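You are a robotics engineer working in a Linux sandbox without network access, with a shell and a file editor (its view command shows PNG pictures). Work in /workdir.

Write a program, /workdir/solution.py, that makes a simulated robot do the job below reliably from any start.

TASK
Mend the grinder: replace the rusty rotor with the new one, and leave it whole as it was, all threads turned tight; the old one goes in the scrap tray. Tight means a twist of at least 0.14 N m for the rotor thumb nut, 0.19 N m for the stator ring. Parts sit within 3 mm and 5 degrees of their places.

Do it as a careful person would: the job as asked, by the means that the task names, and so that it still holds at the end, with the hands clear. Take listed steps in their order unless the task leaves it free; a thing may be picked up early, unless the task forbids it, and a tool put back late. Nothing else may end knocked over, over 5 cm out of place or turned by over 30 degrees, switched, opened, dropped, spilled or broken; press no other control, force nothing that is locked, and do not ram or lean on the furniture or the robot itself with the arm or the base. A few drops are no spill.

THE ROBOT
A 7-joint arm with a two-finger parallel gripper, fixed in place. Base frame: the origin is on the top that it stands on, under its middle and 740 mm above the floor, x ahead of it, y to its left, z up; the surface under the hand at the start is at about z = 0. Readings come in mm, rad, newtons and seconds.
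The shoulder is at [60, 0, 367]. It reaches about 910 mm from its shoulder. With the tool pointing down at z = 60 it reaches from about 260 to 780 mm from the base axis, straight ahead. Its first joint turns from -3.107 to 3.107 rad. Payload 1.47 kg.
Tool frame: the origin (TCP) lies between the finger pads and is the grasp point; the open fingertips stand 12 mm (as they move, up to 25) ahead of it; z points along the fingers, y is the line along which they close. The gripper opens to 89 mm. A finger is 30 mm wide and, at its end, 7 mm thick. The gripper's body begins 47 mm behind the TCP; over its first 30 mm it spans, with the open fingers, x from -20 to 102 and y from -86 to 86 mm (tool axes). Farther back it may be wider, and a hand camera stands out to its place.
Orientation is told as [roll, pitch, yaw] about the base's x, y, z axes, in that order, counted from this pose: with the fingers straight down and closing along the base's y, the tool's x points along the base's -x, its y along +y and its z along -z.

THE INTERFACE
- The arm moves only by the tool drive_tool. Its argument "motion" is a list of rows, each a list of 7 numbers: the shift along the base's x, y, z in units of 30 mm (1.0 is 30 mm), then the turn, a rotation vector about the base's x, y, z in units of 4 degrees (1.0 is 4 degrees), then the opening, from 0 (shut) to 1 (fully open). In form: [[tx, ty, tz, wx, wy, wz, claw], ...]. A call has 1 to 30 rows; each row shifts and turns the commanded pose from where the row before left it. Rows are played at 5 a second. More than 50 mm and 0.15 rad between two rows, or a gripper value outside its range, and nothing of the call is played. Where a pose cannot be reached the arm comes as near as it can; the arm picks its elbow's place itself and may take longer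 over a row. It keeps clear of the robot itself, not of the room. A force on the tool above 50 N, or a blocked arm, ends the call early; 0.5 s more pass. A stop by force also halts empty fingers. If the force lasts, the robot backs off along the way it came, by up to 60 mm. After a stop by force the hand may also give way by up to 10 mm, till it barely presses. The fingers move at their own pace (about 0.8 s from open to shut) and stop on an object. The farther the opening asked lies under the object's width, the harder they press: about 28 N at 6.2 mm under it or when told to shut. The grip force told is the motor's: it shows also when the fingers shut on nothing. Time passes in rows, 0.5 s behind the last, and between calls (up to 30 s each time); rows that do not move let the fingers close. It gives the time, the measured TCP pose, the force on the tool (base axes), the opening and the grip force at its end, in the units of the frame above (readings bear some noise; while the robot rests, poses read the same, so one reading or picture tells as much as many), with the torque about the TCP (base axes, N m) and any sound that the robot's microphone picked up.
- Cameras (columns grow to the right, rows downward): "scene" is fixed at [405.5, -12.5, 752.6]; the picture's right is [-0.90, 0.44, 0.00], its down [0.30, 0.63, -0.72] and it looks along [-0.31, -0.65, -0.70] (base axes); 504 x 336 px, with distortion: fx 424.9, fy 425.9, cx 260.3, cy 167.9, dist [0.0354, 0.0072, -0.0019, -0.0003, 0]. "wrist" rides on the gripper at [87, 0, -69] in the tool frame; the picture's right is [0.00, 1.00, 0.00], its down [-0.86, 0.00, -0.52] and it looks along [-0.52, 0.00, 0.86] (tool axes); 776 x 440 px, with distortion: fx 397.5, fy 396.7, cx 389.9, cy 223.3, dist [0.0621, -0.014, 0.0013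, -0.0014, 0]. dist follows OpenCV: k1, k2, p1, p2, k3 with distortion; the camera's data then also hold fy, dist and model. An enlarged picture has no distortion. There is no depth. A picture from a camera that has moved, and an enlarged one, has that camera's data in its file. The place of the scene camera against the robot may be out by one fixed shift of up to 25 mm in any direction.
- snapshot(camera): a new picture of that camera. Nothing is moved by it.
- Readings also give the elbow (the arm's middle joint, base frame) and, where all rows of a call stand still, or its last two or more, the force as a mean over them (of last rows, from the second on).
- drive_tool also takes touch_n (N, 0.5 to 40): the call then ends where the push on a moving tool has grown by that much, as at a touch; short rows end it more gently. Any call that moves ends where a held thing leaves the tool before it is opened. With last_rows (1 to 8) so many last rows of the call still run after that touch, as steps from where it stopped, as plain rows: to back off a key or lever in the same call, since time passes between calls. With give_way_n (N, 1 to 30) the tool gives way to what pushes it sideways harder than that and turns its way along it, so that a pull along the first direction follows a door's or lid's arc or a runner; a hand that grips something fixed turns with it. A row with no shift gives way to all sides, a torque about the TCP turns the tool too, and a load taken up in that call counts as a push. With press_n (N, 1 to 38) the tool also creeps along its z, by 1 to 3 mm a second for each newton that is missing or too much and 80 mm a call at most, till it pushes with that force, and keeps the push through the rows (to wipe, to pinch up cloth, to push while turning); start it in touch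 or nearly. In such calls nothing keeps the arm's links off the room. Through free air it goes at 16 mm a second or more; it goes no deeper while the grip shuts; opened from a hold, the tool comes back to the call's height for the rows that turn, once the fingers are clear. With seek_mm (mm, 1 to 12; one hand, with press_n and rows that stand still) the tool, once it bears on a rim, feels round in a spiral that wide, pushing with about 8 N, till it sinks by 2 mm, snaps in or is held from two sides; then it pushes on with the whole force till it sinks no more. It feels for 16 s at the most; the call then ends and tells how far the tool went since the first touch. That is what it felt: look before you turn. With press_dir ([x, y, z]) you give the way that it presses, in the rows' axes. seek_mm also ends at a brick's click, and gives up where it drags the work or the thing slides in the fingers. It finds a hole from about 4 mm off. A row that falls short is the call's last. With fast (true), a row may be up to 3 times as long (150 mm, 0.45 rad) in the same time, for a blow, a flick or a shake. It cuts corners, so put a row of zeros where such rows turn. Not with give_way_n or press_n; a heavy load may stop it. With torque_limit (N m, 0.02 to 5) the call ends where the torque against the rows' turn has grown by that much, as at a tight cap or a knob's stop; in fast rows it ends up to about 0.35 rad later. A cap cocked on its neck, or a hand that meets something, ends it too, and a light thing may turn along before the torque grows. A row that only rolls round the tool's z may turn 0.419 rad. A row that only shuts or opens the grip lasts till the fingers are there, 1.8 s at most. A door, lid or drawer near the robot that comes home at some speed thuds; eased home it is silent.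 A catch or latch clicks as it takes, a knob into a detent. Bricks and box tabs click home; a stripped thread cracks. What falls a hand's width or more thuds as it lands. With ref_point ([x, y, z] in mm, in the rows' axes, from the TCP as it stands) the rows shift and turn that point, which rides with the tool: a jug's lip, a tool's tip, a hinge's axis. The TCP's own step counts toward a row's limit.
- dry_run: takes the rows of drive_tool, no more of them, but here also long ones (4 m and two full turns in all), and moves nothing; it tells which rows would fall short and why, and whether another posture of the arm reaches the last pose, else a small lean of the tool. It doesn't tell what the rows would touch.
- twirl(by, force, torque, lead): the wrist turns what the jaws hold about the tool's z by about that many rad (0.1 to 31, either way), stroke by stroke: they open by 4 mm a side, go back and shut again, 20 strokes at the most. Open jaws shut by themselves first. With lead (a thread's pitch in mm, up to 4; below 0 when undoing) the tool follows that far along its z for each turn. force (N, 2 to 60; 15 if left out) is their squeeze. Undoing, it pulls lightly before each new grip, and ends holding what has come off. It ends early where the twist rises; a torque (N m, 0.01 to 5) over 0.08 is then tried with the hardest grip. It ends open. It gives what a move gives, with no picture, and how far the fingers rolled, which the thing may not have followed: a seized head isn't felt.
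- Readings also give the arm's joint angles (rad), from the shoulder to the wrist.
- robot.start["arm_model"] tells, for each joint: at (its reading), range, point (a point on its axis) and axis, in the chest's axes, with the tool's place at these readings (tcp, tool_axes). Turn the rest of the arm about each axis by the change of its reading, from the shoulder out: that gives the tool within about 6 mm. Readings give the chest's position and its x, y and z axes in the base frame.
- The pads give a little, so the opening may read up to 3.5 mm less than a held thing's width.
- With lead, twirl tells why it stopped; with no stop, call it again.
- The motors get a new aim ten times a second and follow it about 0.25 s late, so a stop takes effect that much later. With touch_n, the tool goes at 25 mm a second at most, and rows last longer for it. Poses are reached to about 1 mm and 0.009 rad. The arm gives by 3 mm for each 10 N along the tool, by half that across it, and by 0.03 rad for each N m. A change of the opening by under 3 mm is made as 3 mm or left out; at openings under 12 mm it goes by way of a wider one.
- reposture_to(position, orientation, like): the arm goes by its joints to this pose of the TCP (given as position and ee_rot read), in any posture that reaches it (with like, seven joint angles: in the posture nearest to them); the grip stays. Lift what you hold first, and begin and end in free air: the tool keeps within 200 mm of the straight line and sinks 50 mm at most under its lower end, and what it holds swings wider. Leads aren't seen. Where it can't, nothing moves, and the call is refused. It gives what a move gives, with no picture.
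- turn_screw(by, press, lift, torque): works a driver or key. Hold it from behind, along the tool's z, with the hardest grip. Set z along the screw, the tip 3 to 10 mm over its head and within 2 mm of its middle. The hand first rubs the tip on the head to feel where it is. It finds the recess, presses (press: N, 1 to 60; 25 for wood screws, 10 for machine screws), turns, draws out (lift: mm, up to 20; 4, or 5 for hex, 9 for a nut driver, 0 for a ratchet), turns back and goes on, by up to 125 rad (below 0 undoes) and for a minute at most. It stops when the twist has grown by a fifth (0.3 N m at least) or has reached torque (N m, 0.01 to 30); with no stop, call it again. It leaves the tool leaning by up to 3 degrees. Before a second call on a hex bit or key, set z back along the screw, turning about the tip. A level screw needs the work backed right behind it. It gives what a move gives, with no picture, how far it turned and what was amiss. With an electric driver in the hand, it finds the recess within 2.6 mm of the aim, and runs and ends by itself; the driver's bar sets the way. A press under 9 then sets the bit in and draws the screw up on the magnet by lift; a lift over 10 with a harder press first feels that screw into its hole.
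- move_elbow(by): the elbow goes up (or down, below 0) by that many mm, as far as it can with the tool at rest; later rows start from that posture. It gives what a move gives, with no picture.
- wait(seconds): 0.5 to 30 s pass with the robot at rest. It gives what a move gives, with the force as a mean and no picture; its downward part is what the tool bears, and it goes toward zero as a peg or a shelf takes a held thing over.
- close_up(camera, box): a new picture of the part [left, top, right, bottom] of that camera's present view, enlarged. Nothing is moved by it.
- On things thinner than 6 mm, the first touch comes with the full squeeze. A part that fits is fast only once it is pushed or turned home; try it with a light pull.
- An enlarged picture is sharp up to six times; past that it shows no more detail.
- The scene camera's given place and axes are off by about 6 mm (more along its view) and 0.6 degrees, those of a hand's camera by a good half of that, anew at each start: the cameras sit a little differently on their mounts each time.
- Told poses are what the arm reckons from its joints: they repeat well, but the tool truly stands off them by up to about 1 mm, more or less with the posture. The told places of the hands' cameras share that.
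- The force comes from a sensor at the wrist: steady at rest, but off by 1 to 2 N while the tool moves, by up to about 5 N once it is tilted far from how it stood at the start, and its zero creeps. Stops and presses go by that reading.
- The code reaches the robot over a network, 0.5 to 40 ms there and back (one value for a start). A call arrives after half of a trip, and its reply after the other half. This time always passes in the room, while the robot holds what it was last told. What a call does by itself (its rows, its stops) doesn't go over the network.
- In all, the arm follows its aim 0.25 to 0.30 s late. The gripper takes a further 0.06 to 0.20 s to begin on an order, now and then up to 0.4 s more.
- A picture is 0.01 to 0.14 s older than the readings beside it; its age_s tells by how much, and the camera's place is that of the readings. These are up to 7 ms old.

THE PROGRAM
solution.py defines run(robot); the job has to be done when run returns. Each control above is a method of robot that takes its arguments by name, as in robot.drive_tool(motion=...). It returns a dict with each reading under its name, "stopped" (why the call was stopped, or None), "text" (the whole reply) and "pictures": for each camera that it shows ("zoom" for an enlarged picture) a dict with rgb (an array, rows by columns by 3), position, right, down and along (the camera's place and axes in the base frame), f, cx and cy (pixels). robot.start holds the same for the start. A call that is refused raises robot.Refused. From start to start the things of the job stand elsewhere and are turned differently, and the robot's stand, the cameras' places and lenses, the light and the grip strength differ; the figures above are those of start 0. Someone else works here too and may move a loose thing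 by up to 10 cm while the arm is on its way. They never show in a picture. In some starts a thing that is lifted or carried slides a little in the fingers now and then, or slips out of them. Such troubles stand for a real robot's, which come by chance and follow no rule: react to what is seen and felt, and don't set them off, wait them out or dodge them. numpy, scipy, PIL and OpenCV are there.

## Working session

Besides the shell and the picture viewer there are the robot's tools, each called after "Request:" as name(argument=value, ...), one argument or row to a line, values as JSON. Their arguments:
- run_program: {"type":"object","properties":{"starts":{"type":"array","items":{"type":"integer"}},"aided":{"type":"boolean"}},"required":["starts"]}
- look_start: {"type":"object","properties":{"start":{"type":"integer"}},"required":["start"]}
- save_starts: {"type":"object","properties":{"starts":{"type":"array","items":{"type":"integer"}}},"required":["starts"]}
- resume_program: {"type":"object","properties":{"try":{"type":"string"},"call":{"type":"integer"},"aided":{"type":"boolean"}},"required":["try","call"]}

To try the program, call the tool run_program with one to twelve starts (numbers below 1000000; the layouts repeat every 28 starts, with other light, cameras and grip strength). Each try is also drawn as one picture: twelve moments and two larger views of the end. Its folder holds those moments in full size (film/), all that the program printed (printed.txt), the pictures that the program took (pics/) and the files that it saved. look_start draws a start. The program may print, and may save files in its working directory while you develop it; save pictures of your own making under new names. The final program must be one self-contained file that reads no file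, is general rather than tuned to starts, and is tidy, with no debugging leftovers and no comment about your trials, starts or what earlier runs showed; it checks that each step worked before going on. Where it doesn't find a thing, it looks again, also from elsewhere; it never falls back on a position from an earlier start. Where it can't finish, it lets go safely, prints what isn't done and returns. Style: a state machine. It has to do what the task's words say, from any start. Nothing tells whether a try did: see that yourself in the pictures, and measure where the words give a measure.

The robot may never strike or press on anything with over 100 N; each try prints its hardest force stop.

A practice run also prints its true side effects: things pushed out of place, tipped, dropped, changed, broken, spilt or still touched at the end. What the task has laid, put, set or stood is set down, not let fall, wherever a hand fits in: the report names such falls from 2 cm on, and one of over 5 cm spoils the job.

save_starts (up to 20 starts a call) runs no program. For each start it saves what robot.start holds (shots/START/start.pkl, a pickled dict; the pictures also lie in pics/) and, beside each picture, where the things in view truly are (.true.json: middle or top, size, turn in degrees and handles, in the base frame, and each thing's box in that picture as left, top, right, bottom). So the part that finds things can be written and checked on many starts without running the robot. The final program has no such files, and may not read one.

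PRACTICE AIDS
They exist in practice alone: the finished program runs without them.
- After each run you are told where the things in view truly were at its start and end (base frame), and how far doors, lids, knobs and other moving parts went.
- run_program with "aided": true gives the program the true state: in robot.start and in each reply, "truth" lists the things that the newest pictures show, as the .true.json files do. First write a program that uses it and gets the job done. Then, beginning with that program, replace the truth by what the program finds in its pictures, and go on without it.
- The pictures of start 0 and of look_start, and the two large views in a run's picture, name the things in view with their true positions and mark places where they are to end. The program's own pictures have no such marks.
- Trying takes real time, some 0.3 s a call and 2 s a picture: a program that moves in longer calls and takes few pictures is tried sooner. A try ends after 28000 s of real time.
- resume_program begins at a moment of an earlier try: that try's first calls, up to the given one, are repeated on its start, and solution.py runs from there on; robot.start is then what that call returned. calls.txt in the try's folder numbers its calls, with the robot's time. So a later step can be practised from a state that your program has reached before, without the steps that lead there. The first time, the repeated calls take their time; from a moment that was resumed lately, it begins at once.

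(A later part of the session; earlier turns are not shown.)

View /tmp/a.png

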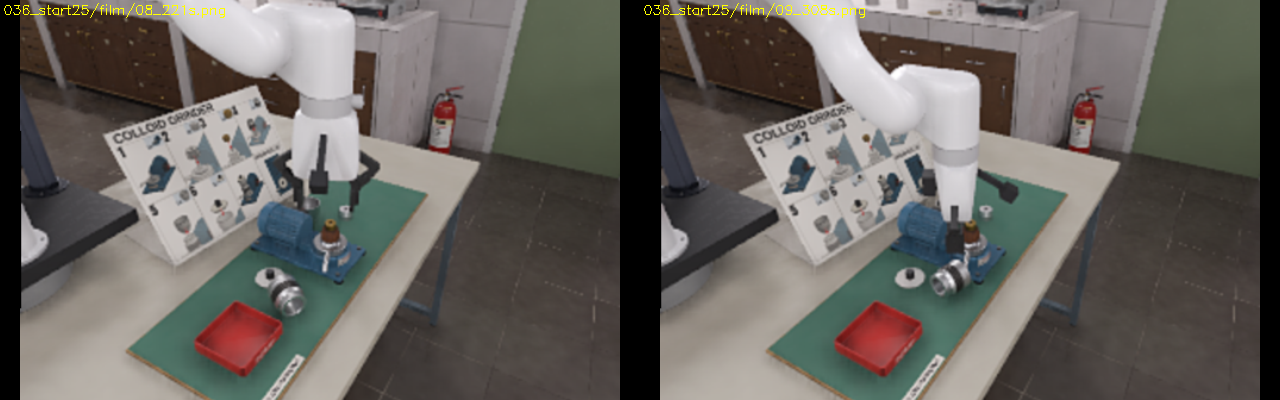

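```bash
cd /workdir && wc -l dev/main.py && sed -n 1,450p dev/main.py
```

```text
1270 dev/main.py
"""Replace the rusty rotor of the colloid grinder and put the grinder together again.

Lengths are in mm and angles in rad, in the robot's base frame unless told otherwise.
The grinder's frame has its origin on the spindle, v towards the motor and u towards the switch.
"""
from contextlib import suppress
from dataclasses import dataclass
from functools import partial
from itertools import combinations

import cv2
import numpy as np
from scipy.ndimage import gaussian_filter
from scipy.optimize import least_squares
from scipy.spatial.transform import Rotation

FULL_OPENING = 88.8
CAMERA = (87.0, 0.0, -69.0)     # the wrist camera's place in the tool frame
FINGER_AHEAD = 25.0         # the fingertips stand this far ahead of the TCP at most
STROKE = 2.0                # the wrist rolls this far to either side
TRIES = 12                  # faults that one step may have
WRIST = (247.0, 76.0)       # the wrist lies this far behind the TCP and beside the tool's axis
ARM_LENGTH = 637.0          # from the shoulder to the wrist, with the elbow still a little bent
NEAREST = 260.0             # least distance of the hand from the shoulder's axis

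TABLE_Z, BOARD_Z, TRAY_Z, PLATE_Z = 0.0, 9.0, 13.0, 22.0
MOTOR_TOP, SPINDLE_TOP, TRAY_TOP = 104.0, 103.0, 35.0
FLANGE_TOP = 58.0
BACK_OF_BOARD = 200.0       # v behind which the leaflet stands

# colours as (least hue, greatest hue, least saturation)
GREEN, BLUE, RED = (120, 180, 0.2), (188, 230, 0.35), (-20, 9, 0.55)
PALE_RED, BRASS, RUST = (-20, 12, 0.3), (28, 65, 0.3), (5, 32, 0.35)


class Fault(Exception):
    """A step did not work; the job can go on once the robot has looked again."""


class OutOfReach(Fault):
    """The arm fell short of a pose."""


class Stuck(Exception):
    """The job cannot be finished."""


@dataclass(eq=False)
class Part:
    """A round part. Heights other than `seat` count from its foot."""
    name: str
    seat: float             # z of the foot in the whole grinder
    grip: float             # height of the TCP when it is held
    width: float            # what the fingers read when it is held
    profile: list           # (radius, height) of its outer rims, from the foot up
    circles: list           # (radius, height) of the edges that show from above
    tilts: tuple            # degrees by which its axis is off the upright when it has fallen over
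    waist: float = 14.0     # height at which it is gripped when it has fallen over
    likeness: float = 0.56  # how well its edges must agree with the pictures then
    colour: tuple = None    # of its top face; None for bare steel or white
    pitch: float = 0.0
    thread: float = 0.0     # length of thread in engagement
    twist: float = 0.0      # least twist that counts as tight, N m
    flanks: list = None     # the edges that show while it is held, if they are others
    foot: np.ndarray = None     # where it was seen last
    turned: float = 0.0         # how far it was turned since the start

    def __post_init__(self):
        self.radius, self.height = np.max(self.profile, 0)
        self.opening = self.width + 20

    def underside(self, upright):
        """How far it reaches below its middle when the cosine of its tilt is `upright`."""
        return max(r * np.sqrt(1 - upright ** 2) + (self.height / 2 - h) * upright for r, h in self.profile)


def grinder_parts():
    rotor = dict(seat=69, grip=28, width=39.5, profile=[(5.3, 0), (19.3, 0), (20, 11), (16, 24), (5.3, 24)],
                 circles=[(15.92, 24.4), (5.27, 24.4)], tilts=(90, 107, 180))
    return (Part('hopper lid', seat=152, grip=36, width=18, profile=[(26, 0), (26, 7), (29.7, 7), (29.7, 9), (9, 9), (9, 26)],
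                 circles=[(29.7, 9)], tilts=(140, 180), waist=8, likeness=0.7),
            Part('hopper', seat=109, grip=49, width=58, profile=[(14.5, 0), (17, 0), (17, 10.4), (24, 10.4), (29, 31), (29, 50), (27.2, 50)],
                 circles=[(27.15, 50.4), (28.75, 50.4)], tilts=(74, 90, 180), waist=40),
            Part('stator ring', seat=59, grip=40, width=57,
                 profile=[(23, 0), (28, 0), (28, 21.4), (29, 21.4), (29, 41.5), (25, 48.3), (25, 60), (18, 60)],
                 circles=[(17.87, 59), (24.9, 59)], tilts=(90, 180), waist=30, likeness=0.48, pitch=1.5, thread=5, twist=0.19,
                 flanks=[(24.75, 60), (24.9, 48.3), (29, 41.5), (29, 21.4), (28, 15)]),
            Part('thumb nut', seat=93, grip=28, width=23.5, profile=[(4.2, 0), (11.7, 0), (11.7, 14), (4.2, 14)],
                 circles=[(10.88, 14.4), (4.25, 14.4)], tilts=(90,), likeness=0.62, colour=BRASS, pitch=1.25, thread=8, twist=0.14),
            Part('rusty rotor', colour=RUST, **rotor),
            Part('new rotor', **rotor))


# ---------------------------------------------------------------- geometry

def unit(angle):
    return np.stack([np.cos(angle), np.sin(angle)], -1)


def wrap(angle):
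    return (angle + np.pi) % (2 * np.pi) - np.pi


def at(xy, z):
    """The points of the plan xy at the height z."""
    xy = np.asarray(xy, float)[..., :2]
    return np.concatenate([xy, np.full(xy.shape[:-1] + (1,), float(z))], -1)


def apart(a, b):
    """Distance in the plan."""
    return np.linalg.norm(np.asarray(a)[..., :2] - np.asarray(b)[..., :2], axis=-1)


def off_line(points, start, end):
    """Distance in the plan from the straight way between start and end."""
    points, start, end = (np.asarray(p)[..., :2] for p in (points, start, end))
    way = end - start
    share = np.clip(np.sum((points - start) * way, -1) / (np.sum(way * way, -1) + 1e-6), 0, 1)
    return apart(points, start + share[..., None] * way)


def grid(middle, cells, step):
    """A square of points in the plan, `cells` steps to each side of its middle."""
    line = np.arange(-cells, cells + 1) * step
    return np.asarray(middle, float)[:2] + np.stack(np.meshgrid(line, line, indexing='ij'), -1)


def attitude(heading, lean):
    """The tool's turn from straight down: camera towards `heading`, fingers leaning that way."""
    return Rotation.from_euler('xyz', [0, lean, heading + np.pi])


def tool_axes(heading, lean):
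    return attitude(heading, lean).as_matrix() * [-1, 1, -1]


# ---------------------------------------------------------------- pictures

def edge_field(rgb):
    """Per pixel a complex number: its size (0 to 1) tells of an edge, its angle is twice that of the edge's normal."""
    down, right = np.gradient(cv2.GaussianBlur(np.sqrt(rgb + 8), (0, 0), 1.2), axis=(0, 1))
    return ((down + 1j * right) ** 2).sum(-1) / ((down ** 2 + right ** 2).sum(-1) + 0.05)


class View:
    """A picture and its camera. `mount` corrects the camera's told place and turn, in its own axes."""

    def __init__(self, picture, mount=np.zeros(6)):
        self.picture = picture
        self.rgb = np.asarray(picture['rgb'], np.float32)
        self.remount(mount)

    def remount(self, mount):
        axes = np.array([self.picture[key] for key in ('right', 'down', 'along')], float).T
        self.eye = np.array(self.picture['position'], float) + axes @ mount[:3]
        self.axes = axes @ Rotation.from_rotvec(mount[3:]).as_matrix()

    def rays(self, points):
        return (points - self.eye) @ self.axes

    def pixels(self, points):
        """The columns and rows at which points show, and which of them lie in the picture."""
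        camera, rays = self.picture, self.rays(points)
        x, y = np.moveaxis(np.clip(rays[..., :2] / np.maximum(rays[..., 2:], 1e-3), -1.5, 1.5), -1, 0)
        k1, k2, p1, p2, k3 = camera.get('dist', [0] * 5)
        r2 = x * x + y * y
        gain = 1 + r2 * (k1 + r2 * (k2 + r2 * k3))
        column = camera['cx'] + camera['f'] * (x * gain + 2 * p1 * x * y + p2 * (r2 + 2 * x * x))
        row = camera['cy'] + camera.get('fy', camera['f']) * (y * gain + p1 * (r2 + 2 * y * y) + 2 * p2 * x * y)
        rows, columns = self.rgb.shape[:2]
        return column, row, (column > 1) & (column < columns - 2) & (row > 1) & (row < rows - 2)

    def colours(self, points):
        """The colours at a 2-D array of points, and which of them lie in the picture."""
        column, row, seen = self.pixels(points)
        rgb = cv2.remap(self.rgb, column.astype(np.float32), row.astype(np.float32), cv2.INTER_CUBIC,
                        borderMode=cv2.BORDER_REPLICATE)
        return np.maximum(rgb, 0), seen

    def shows(self, colour, points):
        """Which of the points have that colour."""
        rgb, seen = self.colours(points)
        hue, saturation, value = np.moveaxis(cv2.cvtColor(rgb, cv2.COLOR_RGB2HSV), -1, 0)
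        return seen & ((hue - colour[0]) % 360 < colour[1] - colour[0]) & (saturation > colour[2]) & (value > 15)

    def meet(self, rays, z):
        """Where rays, in the camera's axes, meet the height z."""
        ways = rays @ self.axes.T
        return self.eye + ways * (z - self.eye[2]) / ways[:, 2:]

    def circle_scores(self, near, cells, step, radius, z):
        """For each middle on a grid, how much of a level circle round it runs along edges (0 to 1)."""
        rim = int(radius / step) + 5
        rgb, seen = self.colours(at(grid(near, cells + rim, step), z))
        edges = edge_field(rgb) * seen
        x, y = np.moveaxis(grid((0, 0), rim, step), -1, 0)
        band = np.exp(-0.5 * ((np.hypot(x, y) - radius) / step) ** 2)
        band, twice = band / band.sum(), 2 * np.arctan2(y, x)
        scores = cv2.filter2D(edges.real, -1, band * np.cos(twice)) + cv2.filter2D(edges.imag, -1, band * np.sin(twice))
        return scores[rim:-rim, rim:-rim]

    def candidates(self, circles, near, reach, least):
        """Feet at the height of `near` and within `reach` of it over which such circles show, best first."""
        step = float(np.clip((self.eye[2] - near[2] - circles[0][1]) / 280, 0.5, 1.2))
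        cells = int(reach / step)
        scores = np.mean([self.circle_scores(near, cells, step, r, near[2] + h) for r, h in circles], 0)
        peaks = (scores >= cv2.dilate(scores, np.ones((15, 15)))) & (scores > least)
        return at(grid(near, cells, step)[peaks], near[2])[np.argsort(-scores[peaks])][:6]

    def edge(self, middle, radius, span):
        """Rays to the strongest edge within `span` of a level circle, at 72 places round it."""
        ways = unit(np.arange(72) * np.pi / 36)
        radii = radius + np.arange(-span - 0.5, span + 0.51, 0.1)
        rgb, seen = self.colours(at(middle[:2] + ways[:, None] * radii[:, None], middle[2]))
        slope = np.linalg.norm(np.gradient(cv2.GaussianBlur(rgb, (9, 1), 2.0), axis=1), axis=-1)[:, 4:-4]
        best = slope.argmax(1)
        clear = (best > 0) & (best < slope.shape[1] - 1) & seen.all(1) & (slope.max(1) > 0.8)
        return self.rays(at(middle[:2] + ways * radii[best + 4, None], middle[2])[clear])

    def fit(self, circles, foot, level=True):
        """The foot that fits the circles' edges best, and for each circle the share of it that agrees.

        With `level` the foot keeps its height; without, the circles' size in the picture tells it.
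        """
        def misses(guess):
            z = foot[2] if level else guess[2]
            return [apart(self.meet(rays, z + h), guess) - r for rays, (r, h) in zip(edges, circles)]

        foot = np.array(foot, float)
        for span in (1.0, 0.7):
            edges = [self.edge(foot + [0, 0, h], r, span) for r, h in circles]
            if sum(map(len, edges)) < 12:
                return foot, np.zeros(len(circles))
            foot = least_squares(lambda guess: np.concatenate(misses(guess)), foot, loss='cauchy', f_scale=0.2).x
        return foot, np.array([np.sum(np.abs(miss) < 0.4) / 72 for miss in misses(foot)])

    def resembles(self, part, foot):
        """Whether the top face of a part at that foot has the part's colours."""
        ways = unit(np.arange(36) * np.pi / 18)[:, None]
        radius, height = part.circles[0]
        face = at(foot[:2] + ways * radius * np.array([[0.6], [0.8]]), foot[2] + height)
        if part.colour:
            return self.shows(part.colour, face).mean() > 0.5
        if part.height > height + 10:
            knob = at(foot[:2] + ways * [[2], [5]], foot[2] + part.height)
            return np.median(self.colours(knob)[0]) < 0.55 * np.median(self.colours(face)[0])
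        return part.height > 30 or max(self.shows(c, face).mean() for c in (RUST, BRASS)) < 0.3

    def measure(self, circles, near):
        """The foot of a part that may have slid from `near`, also up or down, or None."""
        fits = [self.fit(circles, foot, level=False) for rise in (0, -3, 3, -6, -10)
                for foot in self.candidates(circles, near + [0, 0, rise], 16, 0.15)[:1]]
        foot, shares = max(fits, key=lambda fit: fit[1].mean(), default=(None, np.zeros(1)))
        return foot if shares.mean() > 0.3 else None

    def find(self, part, *places):
        """The foot of the part, or None. A place is a foot and how far beside it the part may stand."""
        fits = [self.fit(part.circles, foot) for near, reach in places
                for foot in self.candidates(part.circles, near, reach, 0.4)]
        for foot, shares in sorted(fits, key=lambda fit: -fit[1].mean()):
            if shares.min() > 0.25 and shares.mean() > 0.42 and self.resembles(part, foot):
                return foot
        return None


def largest_patch(mask):
    count, labels, stats, _ = cv2.connectedComponentsWithStats(mask.astype(np.uint8))
    return labels == 1 + stats[1:, cv2.CC_STAT_AREA].argmax() if count > 1 else mask


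def filled(mask):
    """The convex hull of a mask."""
    hull = np.zeros(mask.shape, np.uint8)
    if mask.any():
        cv2.fillConvexPoly(hull, cv2.convexHull(cv2.findNonZero(mask.astype(np.uint8))), 1)
    return hull > 0


def spot_grinder(view):
    """Roughly the middle of the blue machine on the green board, or None."""
    plan = grid((0, 0), 250, 4.0)
    green = cv2.morphologyEx(view.shows(GREEN, at(plan, BOARD_Z)).astype(np.uint8), cv2.MORPH_OPEN, np.ones((3, 3)))
    board = filled(largest_patch(cv2.dilate(green, np.ones((9, 9)))))
    blue = largest_patch(view.shows(BLUE, at(plan, MOTOR_TOP / 2)) & board)
    return plan[blue].mean(0) if blue.sum() > 300 else None


def edge_pieces(part, poses, eye):
    """Short pieces of the part's rims and outline in each pose: both their ends, and which the eye can see.

    A pose is a row of the part's middle and of the way from its foot to its top. The eye sees a rim or a face
    as far round the axis as the cosine of that angle stays above a limit.
    """
    def unhidden(radius, height):
        share = np.clip((slices - height) / (along - height), 1e-6, 0.99)
        near, far = (1 - share) * radius, share * distance
        limits = ((np.interp(slices, h, r) - 0.5) ** 2 - near ** 2 - far ** 2) / (2 * near * far)
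        return np.where(share > 1e-6, limits, -2).max(1, keepdims=True)

    r, h = (np.array(part.profile, float) - [0, part.height / 2]).T
    slices = np.arange(h[0] + 0.4, h[-1], 3.6)
    axes, sight = poses[:, 3:], eye - poses[:, :3]
    along = np.sum(sight * axes, -1, keepdims=True)
    distance = np.linalg.norm(sight - along * axes, axis=-1, keepdims=True)
    across = (sight - along * axes) / distance
    faces = (r[:-1] + np.diff(r) * (along - h[:-1]) / (np.diff(h) + 1e-6)) / distance
    bends = np.diff(np.arctan2(np.diff(h), np.diff(r)), prepend=-1, append=4)
    angles = np.arange(16) * np.pi / 8
    ends, visible = [], []
    for k in np.flatnonzero(bends > 0.45):
        ends.append(np.broadcast_to(at(1.02 * r[k] * unit(angles[:, None] + [-0.2, 0.2]), h[k]), (len(poses), 16, 2, 3)))
        limit = faces[:, max(k - 1, 0):k + 1].min(1, keepdims=True)
        visible.append(np.cos(angles) > np.maximum(limit, unhidden(r[k], h[k])))
    for k in np.flatnonzero(np.diff(h) > 4):
        ways = unit(np.arccos(np.clip(faces[:, k, None, None], -1, 1)) * [[1], [-1]])
        stops = np.linspace((r[k], h[k]), (r[k + 1], h[k + 1]), int((h[k + 1] - h[k]) / 6) + 2)
        for piece in np.stack([stops[:-1], stops[1:]], 1):
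            ends.append(at(ways * piece[:, :1], 0) + piece[:, 1:] * [0, 0, 1])
            visible.append((np.abs(faces[:, [k, k]]) < 1) & (faces[:, [k]] > unhidden(*piece.mean(0))))
    frames = np.stack([across, np.cross(axes, across), axes], 1)
    return poses[:, None, None, :3] + np.concatenate(ends, 1) @ frames[:, None], np.concatenate(visible, 1)


def edge_agreement(views, fields, part, poses):
    """For each pose, how much of the part's edges runs along edges in the views (0 to 1)."""
    agreeing = shown = whole = 0
    for view, field in zip(views, fields):
        ends, visible = edge_pieces(part, poses, view.eye)
        column, row, seen = view.pixels(ends)
        seen = seen.all(-1)
        way = np.diff(row + 1j * column)[..., 0] * visible
        edges = field[tuple(np.rint(line.mean(-1) * seen).astype(int) for line in (row, column))]
        agreeing -= np.sum(seen * np.abs(way) * (edges * np.exp(-2j * np.angle(way))).real, 1)
        shown += np.sum(seen * np.abs(way), 1)
        whole += np.sum(np.abs(way), 1)
    return agreeing / np.maximum(shown, 0.6 * whole)


def resting_poses(part, points):
    """The poses in which the part may have come to rest on these points."""
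    axes = [(*np.sin(tilt) * unit(yaw), np.cos(tilt)) for tilt in np.radians((0, 25) + part.tilts)
            for yaw in np.linspace(0, 2 * np.pi, int(17.9 * np.sin(tilt)) + 1, endpoint=False)]
    return np.vstack([np.c_[points + [0, 0, part.underside(axis[2])], np.tile(axis, (len(points), 1))] for axis in axes])


def best_pose(views, part, poses, spindle):
    """How well (0 to 1) the best pose at or near one of these agrees with the views, and that pose.

    Poses in line with the spindle are left out, since the grinder's own rims agree with them.
    """
    fields = [edge_field(view.rgb) for view in views]
    for view, field in zip(views, fields):
        column, row, seen = view.pixels(poses[:, :3])
        busy = gaussian_filter(np.abs(field), part.radius)[(row * seen).astype(int), (column * seen).astype(int)]
        poses = poses[~seen | (busy > 0.12)]
    if not len(poses):
        return 0.0, None
    steps = np.diag([1, 1, 1, 0.05, 0.05, 0.05])
    steps, tries = np.vstack([np.zeros(6), steps, -steps]), poses[:, None]
    for blur, keep, step in ((3, 200, 2.0), (2, 60, 1.5), (1, 20, 0.9), (0.7, 5, 0.4)):
        blurred = [gaussian_filter(field, blur) for field in fields]
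        for _ in range(3):
            scores = np.concatenate([edge_agreement(views, blurred, part, some) for some in
                                     np.array_split(tries.reshape(-1, 6), tries.size // 12000 + 1)]).reshape(len(tries), -1)
            scores *= (apart(tries, spindle) > 9) | (np.abs(tries[..., 5]) < 0.97)
            best = np.argsort(-scores.max(1))[:keep]
            poses = tries[best, scores[best].argmax(1)]
            tries = poses[:, None] + step * steps
            tries[..., 3:] /= np.linalg.norm(tries[..., 3:], axis=-1, keepdims=True)
    return scores.max(), poses[0]


def calibrate(views, lid, feet):
    """The wrist camera's mount and the lid's foot that agree best with these views of the lid."""
    def misses(guess):
        parts = [guess[:3] / 3.5, guess[3:6] / 0.007]
        for view, rays in zip(views, edges):
            view.remount(guess[:6])
            parts.append(apart(view.meet(rays, lid.seat + height), guess[6:]) - radius)
        return np.concatenate(parts)

    radius, height = lid.circles[0]
    guess = np.r_[np.zeros(6), np.mean(feet, 0)[:2]]
    for span in (3.0, 1.5, 1.0):
        edges = [view.edge(foot + [0, 0, height], radius, span) for view, foot in zip(views, feet)]
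        guess = least_squares(misses, guess, x_scale=[1] * 3 + [0.005] * 3 + [1] * 2, loss='soft_l1').x
        error = np.median(np.abs(misses(guess)[6:]))
        feet = [at(guess[6:], lid.seat)] * len(views)
    return guess[:6], feet[0], error


# ---------------------------------------------------------------- the arm

class Arm:
    """Drives the tool and keeps track of its commanded pose: aim, heading and lean."""

    def __init__(self, robot):
        self.robot, self.now = robot, robot.start
        self.shoulder = np.add(self.now['chest position'], self.now['arm_model']['point'][1])
        self.opening = min(self.now['grip_width'], FULL_OPENING)
        self.heading = self.bearing(self.position) - self.now['joint angles'][6]
        self.adopt_measured_pose()

    @property
    def position(self):
        return np.array(self.now['position'], float)

    @property
    def roll(self):
        return self.bearing(self.aim) - self.heading

    @property
    def axes(self):
        return Rotation.from_euler('xyz', self.now['ee_rot']).as_matrix() * [-1, 1, -1]

    @property
    def twisted(self):
        """Whether the upper arm or the forearm has turned over, or is about to."""
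        return abs(self.now['joint angles'][2]) > 1.5 or abs(self.now['joint angles'][4]) > 1.3 or self.lean > 1

    def adopt_measured_pose(self):
        self.aim, self.turn = self.position, Rotation.from_euler('xyz', self.now['ee_rot'])
        self.heading += wrap(self.now['ee_rot'][2] - np.pi - self.heading)
        self.lean = self.now['ee_rot'][1] if self.now['ee_rot'][1] > 0.03 else 0.0

    def bearing(self, point):
        return np.arctan2(point[1] - self.shoulder[1], point[0] - self.shoulder[0])

    def reach(self, z, lean=0.0, roll=0.0):
        """How far from the shoulder's axis the TCP gets at that height, with a margin."""
        distances, drop = np.arange(NEAREST, 920), self.shoulder[2] - z
        along = drop * np.cos(lean) + distances * np.sin(lean) * np.cos(roll)
        across = np.sqrt(np.maximum(distances ** 2 + drop ** 2 - along ** 2, 0))
        return distances[np.hypot(along - WRIST[0], across - WRIST[1]) < ARM_LENGTH].max(initial=NEAREST)

    def lean_for(self, point):
        """The least lean with which the TCP reaches the point."""
        distance = apart(point, self.shoulder)
        return next((lean for lean in np.arange(0, 0.7, 0.05) if self.reach(point[2], lean) >= distance), 0.7)

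    def within_reach(self, point, heading=0.0, lean=0.0):
        bearing = self.bearing(point)
        distance = np.clip(apart(point, self.shoulder), NEAREST, self.reach(point[2], lean, bearing - heading))
        return at(self.shoulder[:2] + distance * unit(bearing), point[2])

    def play(self, poses, **limits):
        """Goes through (aim, heading, lean) poses. Tells whether one of the given limits stopped it."""
        for first in range(0, len(poses), 30):
            rows, origin, last_aim, last_turn = [], self.aim, self.aim, self.turn
```

```bash
cd /workdir && sed -n 450,880p dev/main.py
```

```text
            rows, origin, last_aim, last_turn = [], self.aim, self.aim, self.turn
            for aim, heading, lean in poses[first:first + 30]:
                turn = attitude(heading, lean)
                rotation = (turn * last_turn.inv()).as_rotvec() / np.radians(4)
                rows.append([*(aim - last_aim) / 30, *rotation, self.opening / FULL_OPENING])
                last_aim, last_turn = aim, turn
            self.now = self.robot.drive_tool(motion=np.array(rows).tolist(), **limits)
            self.aim, self.turn, self.heading, self.lean = aim, turn, heading, lean
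            stopped, text = self.now['stopped'], self.now['text']
            if "row's line" in text:
                way = (aim - origin) / max(np.linalg.norm(aim - origin), 1e-6)
                self.aim = origin + way * ((self.position - origin) @ way)
            elif stopped or 'out of reach' in text or 'press_n' in limits:
                self.adopt_measured_pose()
            if limits and stopped and ('asked' in stopped or 'sank' in stopped):
                return True
            if stopped:
                raise Fault(stopped)
            if 'out of reach' in text:
                raise OutOfReach('a pose is out of reach')
        return False

    def move(self, aim, heading=None, step=40.0, rate=0.13, rest=0, **limits):
        """Goes straight to `aim` in rows of `step` mm and `rate` rad at most, then stands for `rest` rows."""
        shift, turn = aim - self.aim, 0.0 if heading is None else heading - self.heading
        count = int(np.ceil(max(1, np.linalg.norm(shift) / step, abs(turn) / rate)))
        shares = np.minimum(np.arange(1, count + rest + 1) / count, 1)
        return self.play([(self.aim + s * shift, self.heading + s * turn, self.lean) for s in shares], **limits)

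    def move_z(self, z, **options):
        return self.move(at(self.aim, z), **options)

    def rise_to(self, z, **options):
        """Goes up with the tool turned as it is, as far as the joints allow that."""
        for _ in range(8):
            with suppress(OutOfReach):
                return self.move(self.within_reach(at(self.aim, z), self.heading, self.lean), **options)
        raise Fault('the hand does not get up')

    def settle(self, aim, heading=None, **options):
        """Comes to rest at `aim` in free air, and makes up for what the commanded place has drifted."""
        self.move(aim, heading, rest=1, **options)
        if np.linalg.norm(self.position - aim) > 1.1:
            self.aim = self.position
            self.move(aim, rest=1)

    def arc(self, aim, heading, lean, step):
        """The poses from the present one to the given one, on an arc round the shoulder."""
        here = np.array([apart(self.aim, self.shoulder), self.bearing(self.aim), self.aim[2], self.heading, self.lean])
        there = np.array([apart(aim, self.shoulder), self.bearing(aim), aim[2], heading, lean])
        way = there - here
        length = np.linalg.norm([way[0], way[1] * max(here[0], there[0]), way[2]])
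        count = int(np.ceil(max(1, length / step, np.hypot(way[3], way[4]) / 0.13)))
        stops = np.linspace(here, there, count + 1)
        return [(at(self.shoulder[:2] + r * unit(b), z), h, tilt) for r, b, z, h, tilt in stops]

    def swing(self, aim, heading, lean):
        self.follow(self.arc(aim, heading, lean, 45)[1:])

    def follow(self, poses):
        self.play([(self.within_reach(*pose), *pose[1:]) for pose in poses])

    def raise_elbow(self):
        """Long wrist rolls let the elbow sink to one side; this brings it up again."""
        if abs(self.now['joint angles'][2]) > 0.7:
            self.now = self.robot.move_elbow(by=200)

    def unwind(self):
        """Brings the arm back to its usual posture, high over the table."""
        bearing = self.bearing(self.aim)
        self.rise_to(380)
        self.now = self.robot.reposture_to(position=at(self.shoulder[:2] + 500 * unit(bearing), 380).tolist(),
                                           orientation=[0, 0, float(wrap(bearing + np.pi))],
                                           like=[float(bearing), 0.1, 0, 1.6, 0, 1.3, 0])
        self.heading = bearing
        self.adopt_measured_pose()

    def set_opening(self, opening):
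        self.opening = opening
        self.move(self.aim)


def hand_outline(opening):
    """Points on those sides of the fingers, the gripper's body and the wrist that may face down, in the tool frame."""
    fingers = [(x, side * (opening / 2 + y), z) for x in (-15, 15) for side in (-1, 1)
               for y, z in ((0, FINGER_AHEAD), (8, FINGER_AHEAD), (14, 0), (22, -20), (35, -35))]
    body = [(x, y, -47) for x in np.linspace(-20, 102, 7) for y in np.linspace(-86, 86, 9)]
    camera = [(115, y, -77) for y in (-50, 0, 50)]
    wrist = [(x, y, z) for z in np.linspace(-77, -300, 7) for x, y in ((-55, 0), (-40, -40), (-40, 40))]
    wrist += [(0, y, z) for z in (-210, -255, -300) for y in (-120, -80, 80, 120)]
    return np.array(fingers + body + camera + wrist, float)


# ---------------------------------------------------------------- the job

class Job:
    """The state machine. Each state is a method that returns the next state."""

    def __init__(self, robot):
        self.robot, self.arm = robot, Arm(robot)
        self.parts = self.lid, self.hopper, self.ring, self.nut, self.old_rotor, self.new_rotor = grinder_parts()
        covers = [self.lid, self.hopper, self.ring, self.nut]
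        self.steps = ([(part, 'board') for part in covers] + [(self.old_rotor, 'tray')]
                      + [(part, 'grinder') for part in [self.new_rotor] + covers[::-1]])
        self.mount = np.zeros(6)
        self.camera_offset = np.zeros(3)    # between the told places of the wrist camera and of the tool
        self.views = []
        self.axis = self.frame = self.tray = self.board = None
        self.hold = None        # the held part's foot in the tool frame
        self.width = 0.0        # what the fingers should read while they hold it
        self.tipped = None      # if it is held tipped: its tilt, and the turn from its top to the camera's side
        self.top_way = 0.0      # where the top of the part that was put down tipped last pointed
        self.faults = 0         # of the present step: how often something went wrong,
        self.missed = []        # where the part was sought or reached for in vain,
        self.spots = []         # where it was to be put down,
        self.headings = []      # and how the hand was turned to take it when it had fallen

    def run(self):
        state = self.find_grinder
        try:
            while state:
                try:
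                    state = state()
                except (Fault, self.robot.Refused) as fault:
                    state = self.after_fault(fault)
        except Stuck as reason:
            self.give_up(reason)

    @property
    def part(self):
        return self.steps[0][0]

    # ------------------------------------------------------------ what stands where

    def to_base(self, uv):
        return self.axis + np.asarray(uv, float) @ self.frame

    def to_grinder(self, points):
        return (np.asarray(points)[..., :2] - self.axis) @ self.frame.T

    def on_axis(self, part):
        return part.foot is not None and apart(part.foot, self.axis) < 12

    def place_of(self, part, view):
        if self.on_axis(part):
            return 'grinder'
        return 'tray' if self.floor_shows(view, PALE_RED, part.foot, part.radius + np.array([4, 8])) else 'board'

    def standing(self):
        return [part for part in self.parts if part.foot is not None and (self.hold is None or part is not self.part)]

    def others(self):
        return [part for part in self.standing() if part is not self.part]

    def column_top(self, parts=None):
        return max([SPINDLE_TOP] + [part.foot[2] + part.height for part in parts or self.standing() if self.on_axis(part)])

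    def gaps(self, points):
        """How far points are beside and above each of the things that stand about, but for the part in work."""
        blocks = [  # middle (u, v), half sizes, radius of the corners, top
            ((0, 56), (60, 114), 0, PLATE_Z + 2), ((0, 115), (40, 60), 0, MOTOR_TOP), ((50, 115), (15, 25), 0, 85),
            ((-55, -22), (22, 12), 0, FLANGE_TOP), ((0, 0), (0, 0), 45, FLANGE_TOP), ((0, 0), (0, 0), 30, self.column_top()),
            (self.to_grinder(self.tray), (57, 57), 0, TRAY_TOP), (self.to_grinder((0, 0)), (0, 0), 200, 90)]
        blocks += [((0, BACK_OF_BOARD + 100 + top / 2), (330, 120), 0, top) for top in (60, 130, 200, 270)]
        blocks += [(self.to_grinder(part.foot), (0, 0), r, part.foot[2] + h) for part in self.others() for r, h in part.profile]
        uv = self.to_grinder(points)
        beside = [np.linalg.norm(np.maximum(np.abs(uv - middle) - half, 0), axis=-1) - radius
                  for middle, half, radius, _ in blocks]
        return np.array(beside), np.array([points[..., 2] - top for *_, top in blocks])

    def clearance(self, outlines):
        """For each outline, its least distance from the things that stand about."""
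        return np.maximum(*self.gaps(outlines)).min((0, 2))

    def best_heading(self, foot, wanted, lean, askew=0.0):
        """A heading near the wanted one that leaves the open hand room at the part in work, and how much room.

        There has to be room for the upright hand, and for the hand that leans or is turned `askew`.
        """
        rolls = np.arange(-2.8, 2.81, 0.1)
        if lean:    # a slight lean is for reaching out; a strong one goes to the side, where the wrist stays high
            rolls = np.zeros(1) if lean < 1 else rolls[np.abs(np.abs(rolls) - 1.5) < 0.55]
        headings = self.arm.bearing(foot) - rolls
        outline = hand_outline(self.part.opening if self.hold is None else self.width + 20)
        room = np.min([self.clearance(np.array([foot + (outline - self.nominal_hold(tilt)) @ tool_axes(h + turn, tilt).T
                                                for h in headings])) for turn, tilt in {(0, 0), (askew, lean)}], 0)
        if lean > 1:
            room[[self.arm.reach(60, lean, roll) < apart(foot, self.arm.shoulder) + 25 for roll in rolls]] = -np.inf
        best = np.argmax(np.minimum(room, 22) + 5 * np.minimum(room, 5) - 4 * np.abs(headings - wanted))
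        return headings[best], room[best]

    def nominal_hold(self, lean):
        """The foot of the part in work in the tool frame, so that the fingertips stay above it."""
        height = self.part.grip + 15 * np.sin(lean) - FINGER_AHEAD * (1 - np.cos(lean))
        return tool_axes(0, lean).T @ [12 * np.sin(lean), 0, -height]

    def parking_spot(self, lean, askew=0.0):
        """A bare spot of the board, near the grinder, and a heading with which the hand has room there."""
        plan, bare = self.board
        inside = cv2.distanceTransform(bare.astype(np.uint8), cv2.DIST_L2, 5) * apart(plan[0, 0], plan[0, 1])
        spots, inside = plan[::4, ::4].reshape(-1, 2), inside[::4, ::4].ravel()
        distance = apart(spots, self.arm.shoulder)
        others = np.min([apart(spots, part.foot) for part in self.standing()], 0)
        near, far = 390 if lean < 1 else 470, self.arm.reach(220) - 10
        usable = (inside > self.part.radius + 5) & (others > 75) & (distance > NEAREST + 70) & (distance < far)
        cost = (apart(spots, self.axis) / 10 + np.maximum(50 - inside, 0) + np.maximum(105 - others, 0) / 2
                + np.maximum(near - distance, 0) / 5 + sum(40 * (apart(spots, tried) < 40) for tried in self.spots))
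        for other in self.others():     # a part is better not carried over another one
            cost += 12 * (off_line(other.foot, self.axis, spots) < self.part.radius + other.radius + 10)
        for end in (self.tray, self.new_rotor.foot):
            cost += 12 * (off_line(spots, self.axis, end) < self.part.radius + self.new_rotor.radius + 10)
        best, best_cost = None, np.inf
        for index in np.flatnonzero(usable)[np.argsort(cost[usable])]:
            if cost[index] >= best_cost:
                break
            foot = at(spots[index], BOARD_Z)
            heading, room = self.best_heading(foot, self.arm.heading - askew, lean, askew)
            total = cost[index] + 3 * max(20 - room, 0) + 15 * abs(self.arm.heading - askew - heading)
            if room > 5 and total < best_cost:
                best, best_cost = (foot, heading), total
        if best is None:
            raise Stuck('there is no room on the board')
        self.spots.append(best[0])
        return best

    def floor_at(self, xy):
        """The height of what a loose part would stand on there."""
        uv, (plan, bare) = self.to_grinder(xy), self.board
        cells = np.clip((xy[..., :2] - plan[0, 0]) / apart(plan[0, 0], plan[0, 1]), 0, len(plan) - 1).astype(int)
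        return np.select([(np.abs(uv - (0, 56)) < (60, 114)).all(-1),
                          np.abs(uv - self.to_grinder(self.tray)).max(-1) < 50,
                          filled(bare)[cells[..., 0], cells[..., 1]]], [PLATE_Z, TRAY_Z, BOARD_Z], TABLE_Z)

    def resting_places(self, middle, reach):
        """Points round `middle` on which a fallen part may lie: those of the free floor, and those on the grinder."""
        plan = grid(middle, int(reach / 5), 5.0).reshape(-1, 2)
        plan = plan[apart(plan, middle) < reach]
        floor = np.c_[plan, self.floor_at(plan)]
        free = np.all([apart(plan, part.foot) > part.radius + 8 for part in self.others()], 0)
        heights = np.arange(self.column_top(self.others()), FLANGE_TOP - 1, -9)[:6]
        return (floor[free & (self.clearance(floor[:, None] + [0, 0, 35]) > 0)],
                np.vstack([at(plan[apart(plan, self.axis) < 42], z) for z in heights]))

    # ------------------------------------------------------------ moving and looking

    def fly(self, aim, heading, lean=0.0):
        """Takes the empty hand to a pose, over everything on the board."""
        arm = self.arm
        cruise = max(self.column_top(), MOTOR_TOP) + FINGER_AHEAD + 22
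        if apart(aim, arm.aim) < 15 and abs(heading - arm.heading) < 0.2:
            cruise = min(cruise, aim[2])
        if arm.aim[2] < cruise - 1:
            arm.rise_to(cruise)
        for _ in range(2):
            if arm.twisted:
                arm.unwind()
            arm.raise_elbow()
            arm.swing(at(aim, max(cruise, aim[2])), heading, lean)
            if not arm.twisted:
                break
        arm.settle(arm.within_reach(aim, heading, lean))

    def carry(self, aim, heading, lean=0.0):
        """Takes the held part to above that pose, as low as the things on the way allow."""
        arm, part = self.arm, self.part
        poses = arm.arc(at(aim, arm.aim[2]), heading, lean, 22)
        rim = self.hold + at(part.radius * unit(np.arange(12) * np.pi / 6), 0)
        outline = np.vstack([hand_outline(self.width), rim])
        points = np.array([at(place, 0) + outline @ tool_axes(*turn).T for place, *turn in poses])
        beside, above = self.gaps(points)
        least = np.maximum(np.where(beside < 15, 13 - above, 0).max(0), BOARD_Z + 28 - points[..., 2]).max(1)
        least = np.minimum(np.maximum.accumulate(least), np.maximum.accumulate(least[::-1])[::-1])
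        way, z = [], arm.aim[2]
        for start, end, level in zip(poses, poses[1:], np.maximum(least[:-1], least[1:])):
            if abs(level - z) > 10:
                way += [(at(start[0], s), *start[1:]) for s in np.linspace(z, level, int(abs(level - z) / 40) + 2)]
                way += way[-1:] * (level > z).item()
            way.append((at(end[0], z := level), *end[1:]))
        arm.follow(way + way[-1:])

    def look(self):
        picture = self.robot.snapshot(camera='wrist')['pictures']['wrist']
        return View(dict(picture, position=picture['position'] - self.camera_offset), self.mount)

    def look_from(self, aim, roll=0.0):
        """A picture from a pose near `aim`; the hand leans to see what lies beyond its reach."""
        lean = 0.0 if roll else min(self.arm.lean_for(aim), 0.5)
        self.fly(aim, self.arm.bearing(aim) - roll, lean)
        return self.look()

    def views_round(self, place, z):
        """Pictures of a place from three sides."""
        for roll in (0.0, 1.6, -1.6):
            yield self.look_from(at(place[:2] + (z - 125) * 0.4 * unit(self.arm.bearing(place) - roll), z), roll)

    def board_views(self):
        """Pictures along the board, from high up."""
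        across = np.arctan2(*self.frame[1, ::-1])
        for u, side in ((170, -1), (-170, -1), (-100, 1), (100, 1), (300, -1), (-300, -1)):
            aim = self.to_base((u, 45 + 75 * side))
            roll = np.clip(wrap(self.arm.bearing(aim) - across - (side < 0) * np.pi), -2.4, 2.4)
            yield self.look_from(at(aim, 300), roll + 0.01)

    def find_tray(self, view):
        """The middle of the red tray, if all of it shows."""
        plan = grid(self.axis, 160, 3.0)
        red = filled(largest_patch(view.shows(RED, at(plan, TRAY_TOP - 8))))
        whole = view.colours(at(plan, TRAY_TOP - 8))[1][cv2.dilate(red.astype(np.uint8), np.ones((5, 5))) > 0].all()
        return plan[red].mean(0) if whole and red.sum() * 9 > 95 ** 2 else None

    def floor_shows(self, view, colour, foot, radii):
        """Whether the floor has that colour at these distances from a foot, on the camera's side of it."""
        ways = unit(self.arm.heading + np.linspace(-1.4, 1.4, 15))[:, None]
        return view.shows(colour, at(foot[:2] + ways * np.array(radii)[:, None], foot[2])).mean() > 0.75

    def expect_part(self, view, reach):
        """The foot of the part in work, which should stand within `reach` of where it was left."""
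        foot = view.find(self.part, (self.part.foot, reach))
        if foot is None:
            raise Fault(f'the {self.part.name} is not where it was left')
        return foot

    def held(self):
        return self.arm.opening == 0 and abs(self.arm.now['grip_width'] - self.width) < 4

    def close_on(self, width):
        self.arm.set_opening(0)
        self.width = width
        if not self.held():
            raise Fault(f'the fingers missed the {self.part.name}')

    def reach_round(self, aim, top, width):
        """Lowers the open fingers round the part, whose top is at that height, and closes them."""
        arm = self.arm
        arm.move(at(aim, top + FINGER_AHEAD + 12))
        if arm.move(aim, step=6, rest=1, touch_n=5):
            if arm.position[2] > aim[2] + 5:
                raise Fault(f'the fingers met something on their way round the {self.part.name}')
            arm.move_z(arm.position[2] + 1.5)
        self.close_on(width)
        self.hold = tool_axes(arm.heading, arm.lean).T @ (self.part.foot - arm.aim)

    def check_hold(self):
        """Takes a picture, measures in it how the part sits in the fingers, and returns it."""
        view, arm = self.look(), self.arm
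        foot = view.measure(self.part.flanks or self.part.circles, arm.position + arm.axes @ self.hold)
        if foot is not None:
            hold = arm.axes.T @ (foot - arm.position)
            if abs(hold[1]) < 1.5:
                self.hold = hold * [1, 0, 1]
        return view

    def held_foot(self):
        return self.arm.aim + tool_axes(self.arm.heading, self.arm.lean) @ self.hold

    def aim_for(self, foot, heading, lean=0.0):
        """Where the TCP has to be for the held part to stand at `foot`."""
        return foot - tool_axes(heading, lean) @ self.hold

    def let_go(self, gap=20):
        """Opens the fingers and draws them off the part."""
        arm, part = self.arm, self.part
        if self.hold is not None:
            part.foot = self.held_foot()
            part.turned += arm.heading
        self.hold = self.tipped = None
        arm.set_opening(max(arm.opening, self.width + gap))
        if arm.aim[2] < 220:
            arm.rise_to(arm.aim[2] + 45, step=20)

    # ------------------------------------------------------------ states: getting to know the place

    def find_grinder(self):
        """Looks for the lid: first where the scene camera shows the grinder, then all round the robot."""
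        arm = self.arm
        arm.move_z(max(arm.aim[2], 340))
        middle = spot_grinder(View(self.robot.snapshot(camera='scene')['pictures']['scene']))
        places = [arm.shoulder[:2] + 560 * unit(bearing) for bearing in np.arange(-1.6, 1.7, 0.4)]
        for place in ([] if middle is None else [middle] * 2) + places:
            aim = arm.within_reach(at(place, 330))
            roll = 0.0 if abs(arm.roll) > 1 and apart(aim, arm.aim) < 5 else np.copysign(STROKE, arm.roll)
            arm.swing(aim, arm.bearing(aim) - roll, 0.0)
            arm.move(aim)
            for foot in (view := self.look()).candidates(self.lid.circles, at(aim, self.lid.seat), 220, 0.5):
                if view.resembles(self.lid, foot):
                    self.axis = foot[:2]
                    return self.calibrate_camera
        raise Stuck('the grinder was not found')

    def calibrate_camera(self):
        """Sees the lid from all sides, which tells how the wrist camera sits and where the spindle is."""
        arm, side = self.arm, np.copysign(1, self.arm.roll)
        views, feet, offsets = [], [], []
        self.camera_offset = np.zeros(3)
        for roll, z, shift in ((2.4, 225, (0, 0)), (1.2, 320, (-30, 50)), (0.0, 225, (-25, -45)),
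                               (-1.2, 290, (-35, 45)), (-2.4, 225, (0, 0))):
            heading = arm.bearing(self.axis) - side * roll
            aim = arm.within_reach(at(self.axis + shift @ unit(heading + np.array([0, np.pi / 2])), z))
            arm.swing(aim, heading, 0.0)
            arm.move(aim)
            view = View(self.look().picture)
            offsets.append(view.eye - arm.position - arm.axes @ CAMERA)
            for foot in view.candidates(self.lid.circles, at(self.axis, self.lid.seat), 30, 0.4)[:1]:
                views.append(view)
                feet.append(foot)
        if len(views) < 4:
            raise Fault('the lid does not show from all sides')
        self.mount, foot, error = calibrate(views, self.lid, feet)
        if error > 0.5:
            raise Fault('the views of the lid do not agree')
        self.camera_offset = at(np.mean(offsets, 0), 0)
        self.axis = foot[:2] - self.camera_offset[:2]
        self.views = views
        for part in self.parts[:-1]:
            part.foot = at(self.axis, part.seat)

        def plate_match(yaw):
            self.frame = unit(yaw + np.array([0, np.pi / 2]))
            inside, outside = (at(self.to_base([[(s * u, v) for v in range(-50, 170, 5)] for s in (-1, 1)]), PLATE_Z)
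                               for u in (56, 65))
            return sum(view.shows(BLUE, inside).sum() + view.shows(GREEN, outside).sum() for view in views)

        plate_match(max(np.radians(np.arange(360)), key=plate_match))
        return self.survey

    def survey(self):
        """Maps the bare board and finds the tray and the new rotor."""
        plan = grid(self.axis, 110, 4.0)
        bare = np.any([view.shows(GREEN, at(plan, BOARD_Z)) for view in self.views], 0)
        for count, view in enumerate(self.board_views(), 1):
            bare |= view.shows(GREEN, at(plan, BOARD_Z))
```

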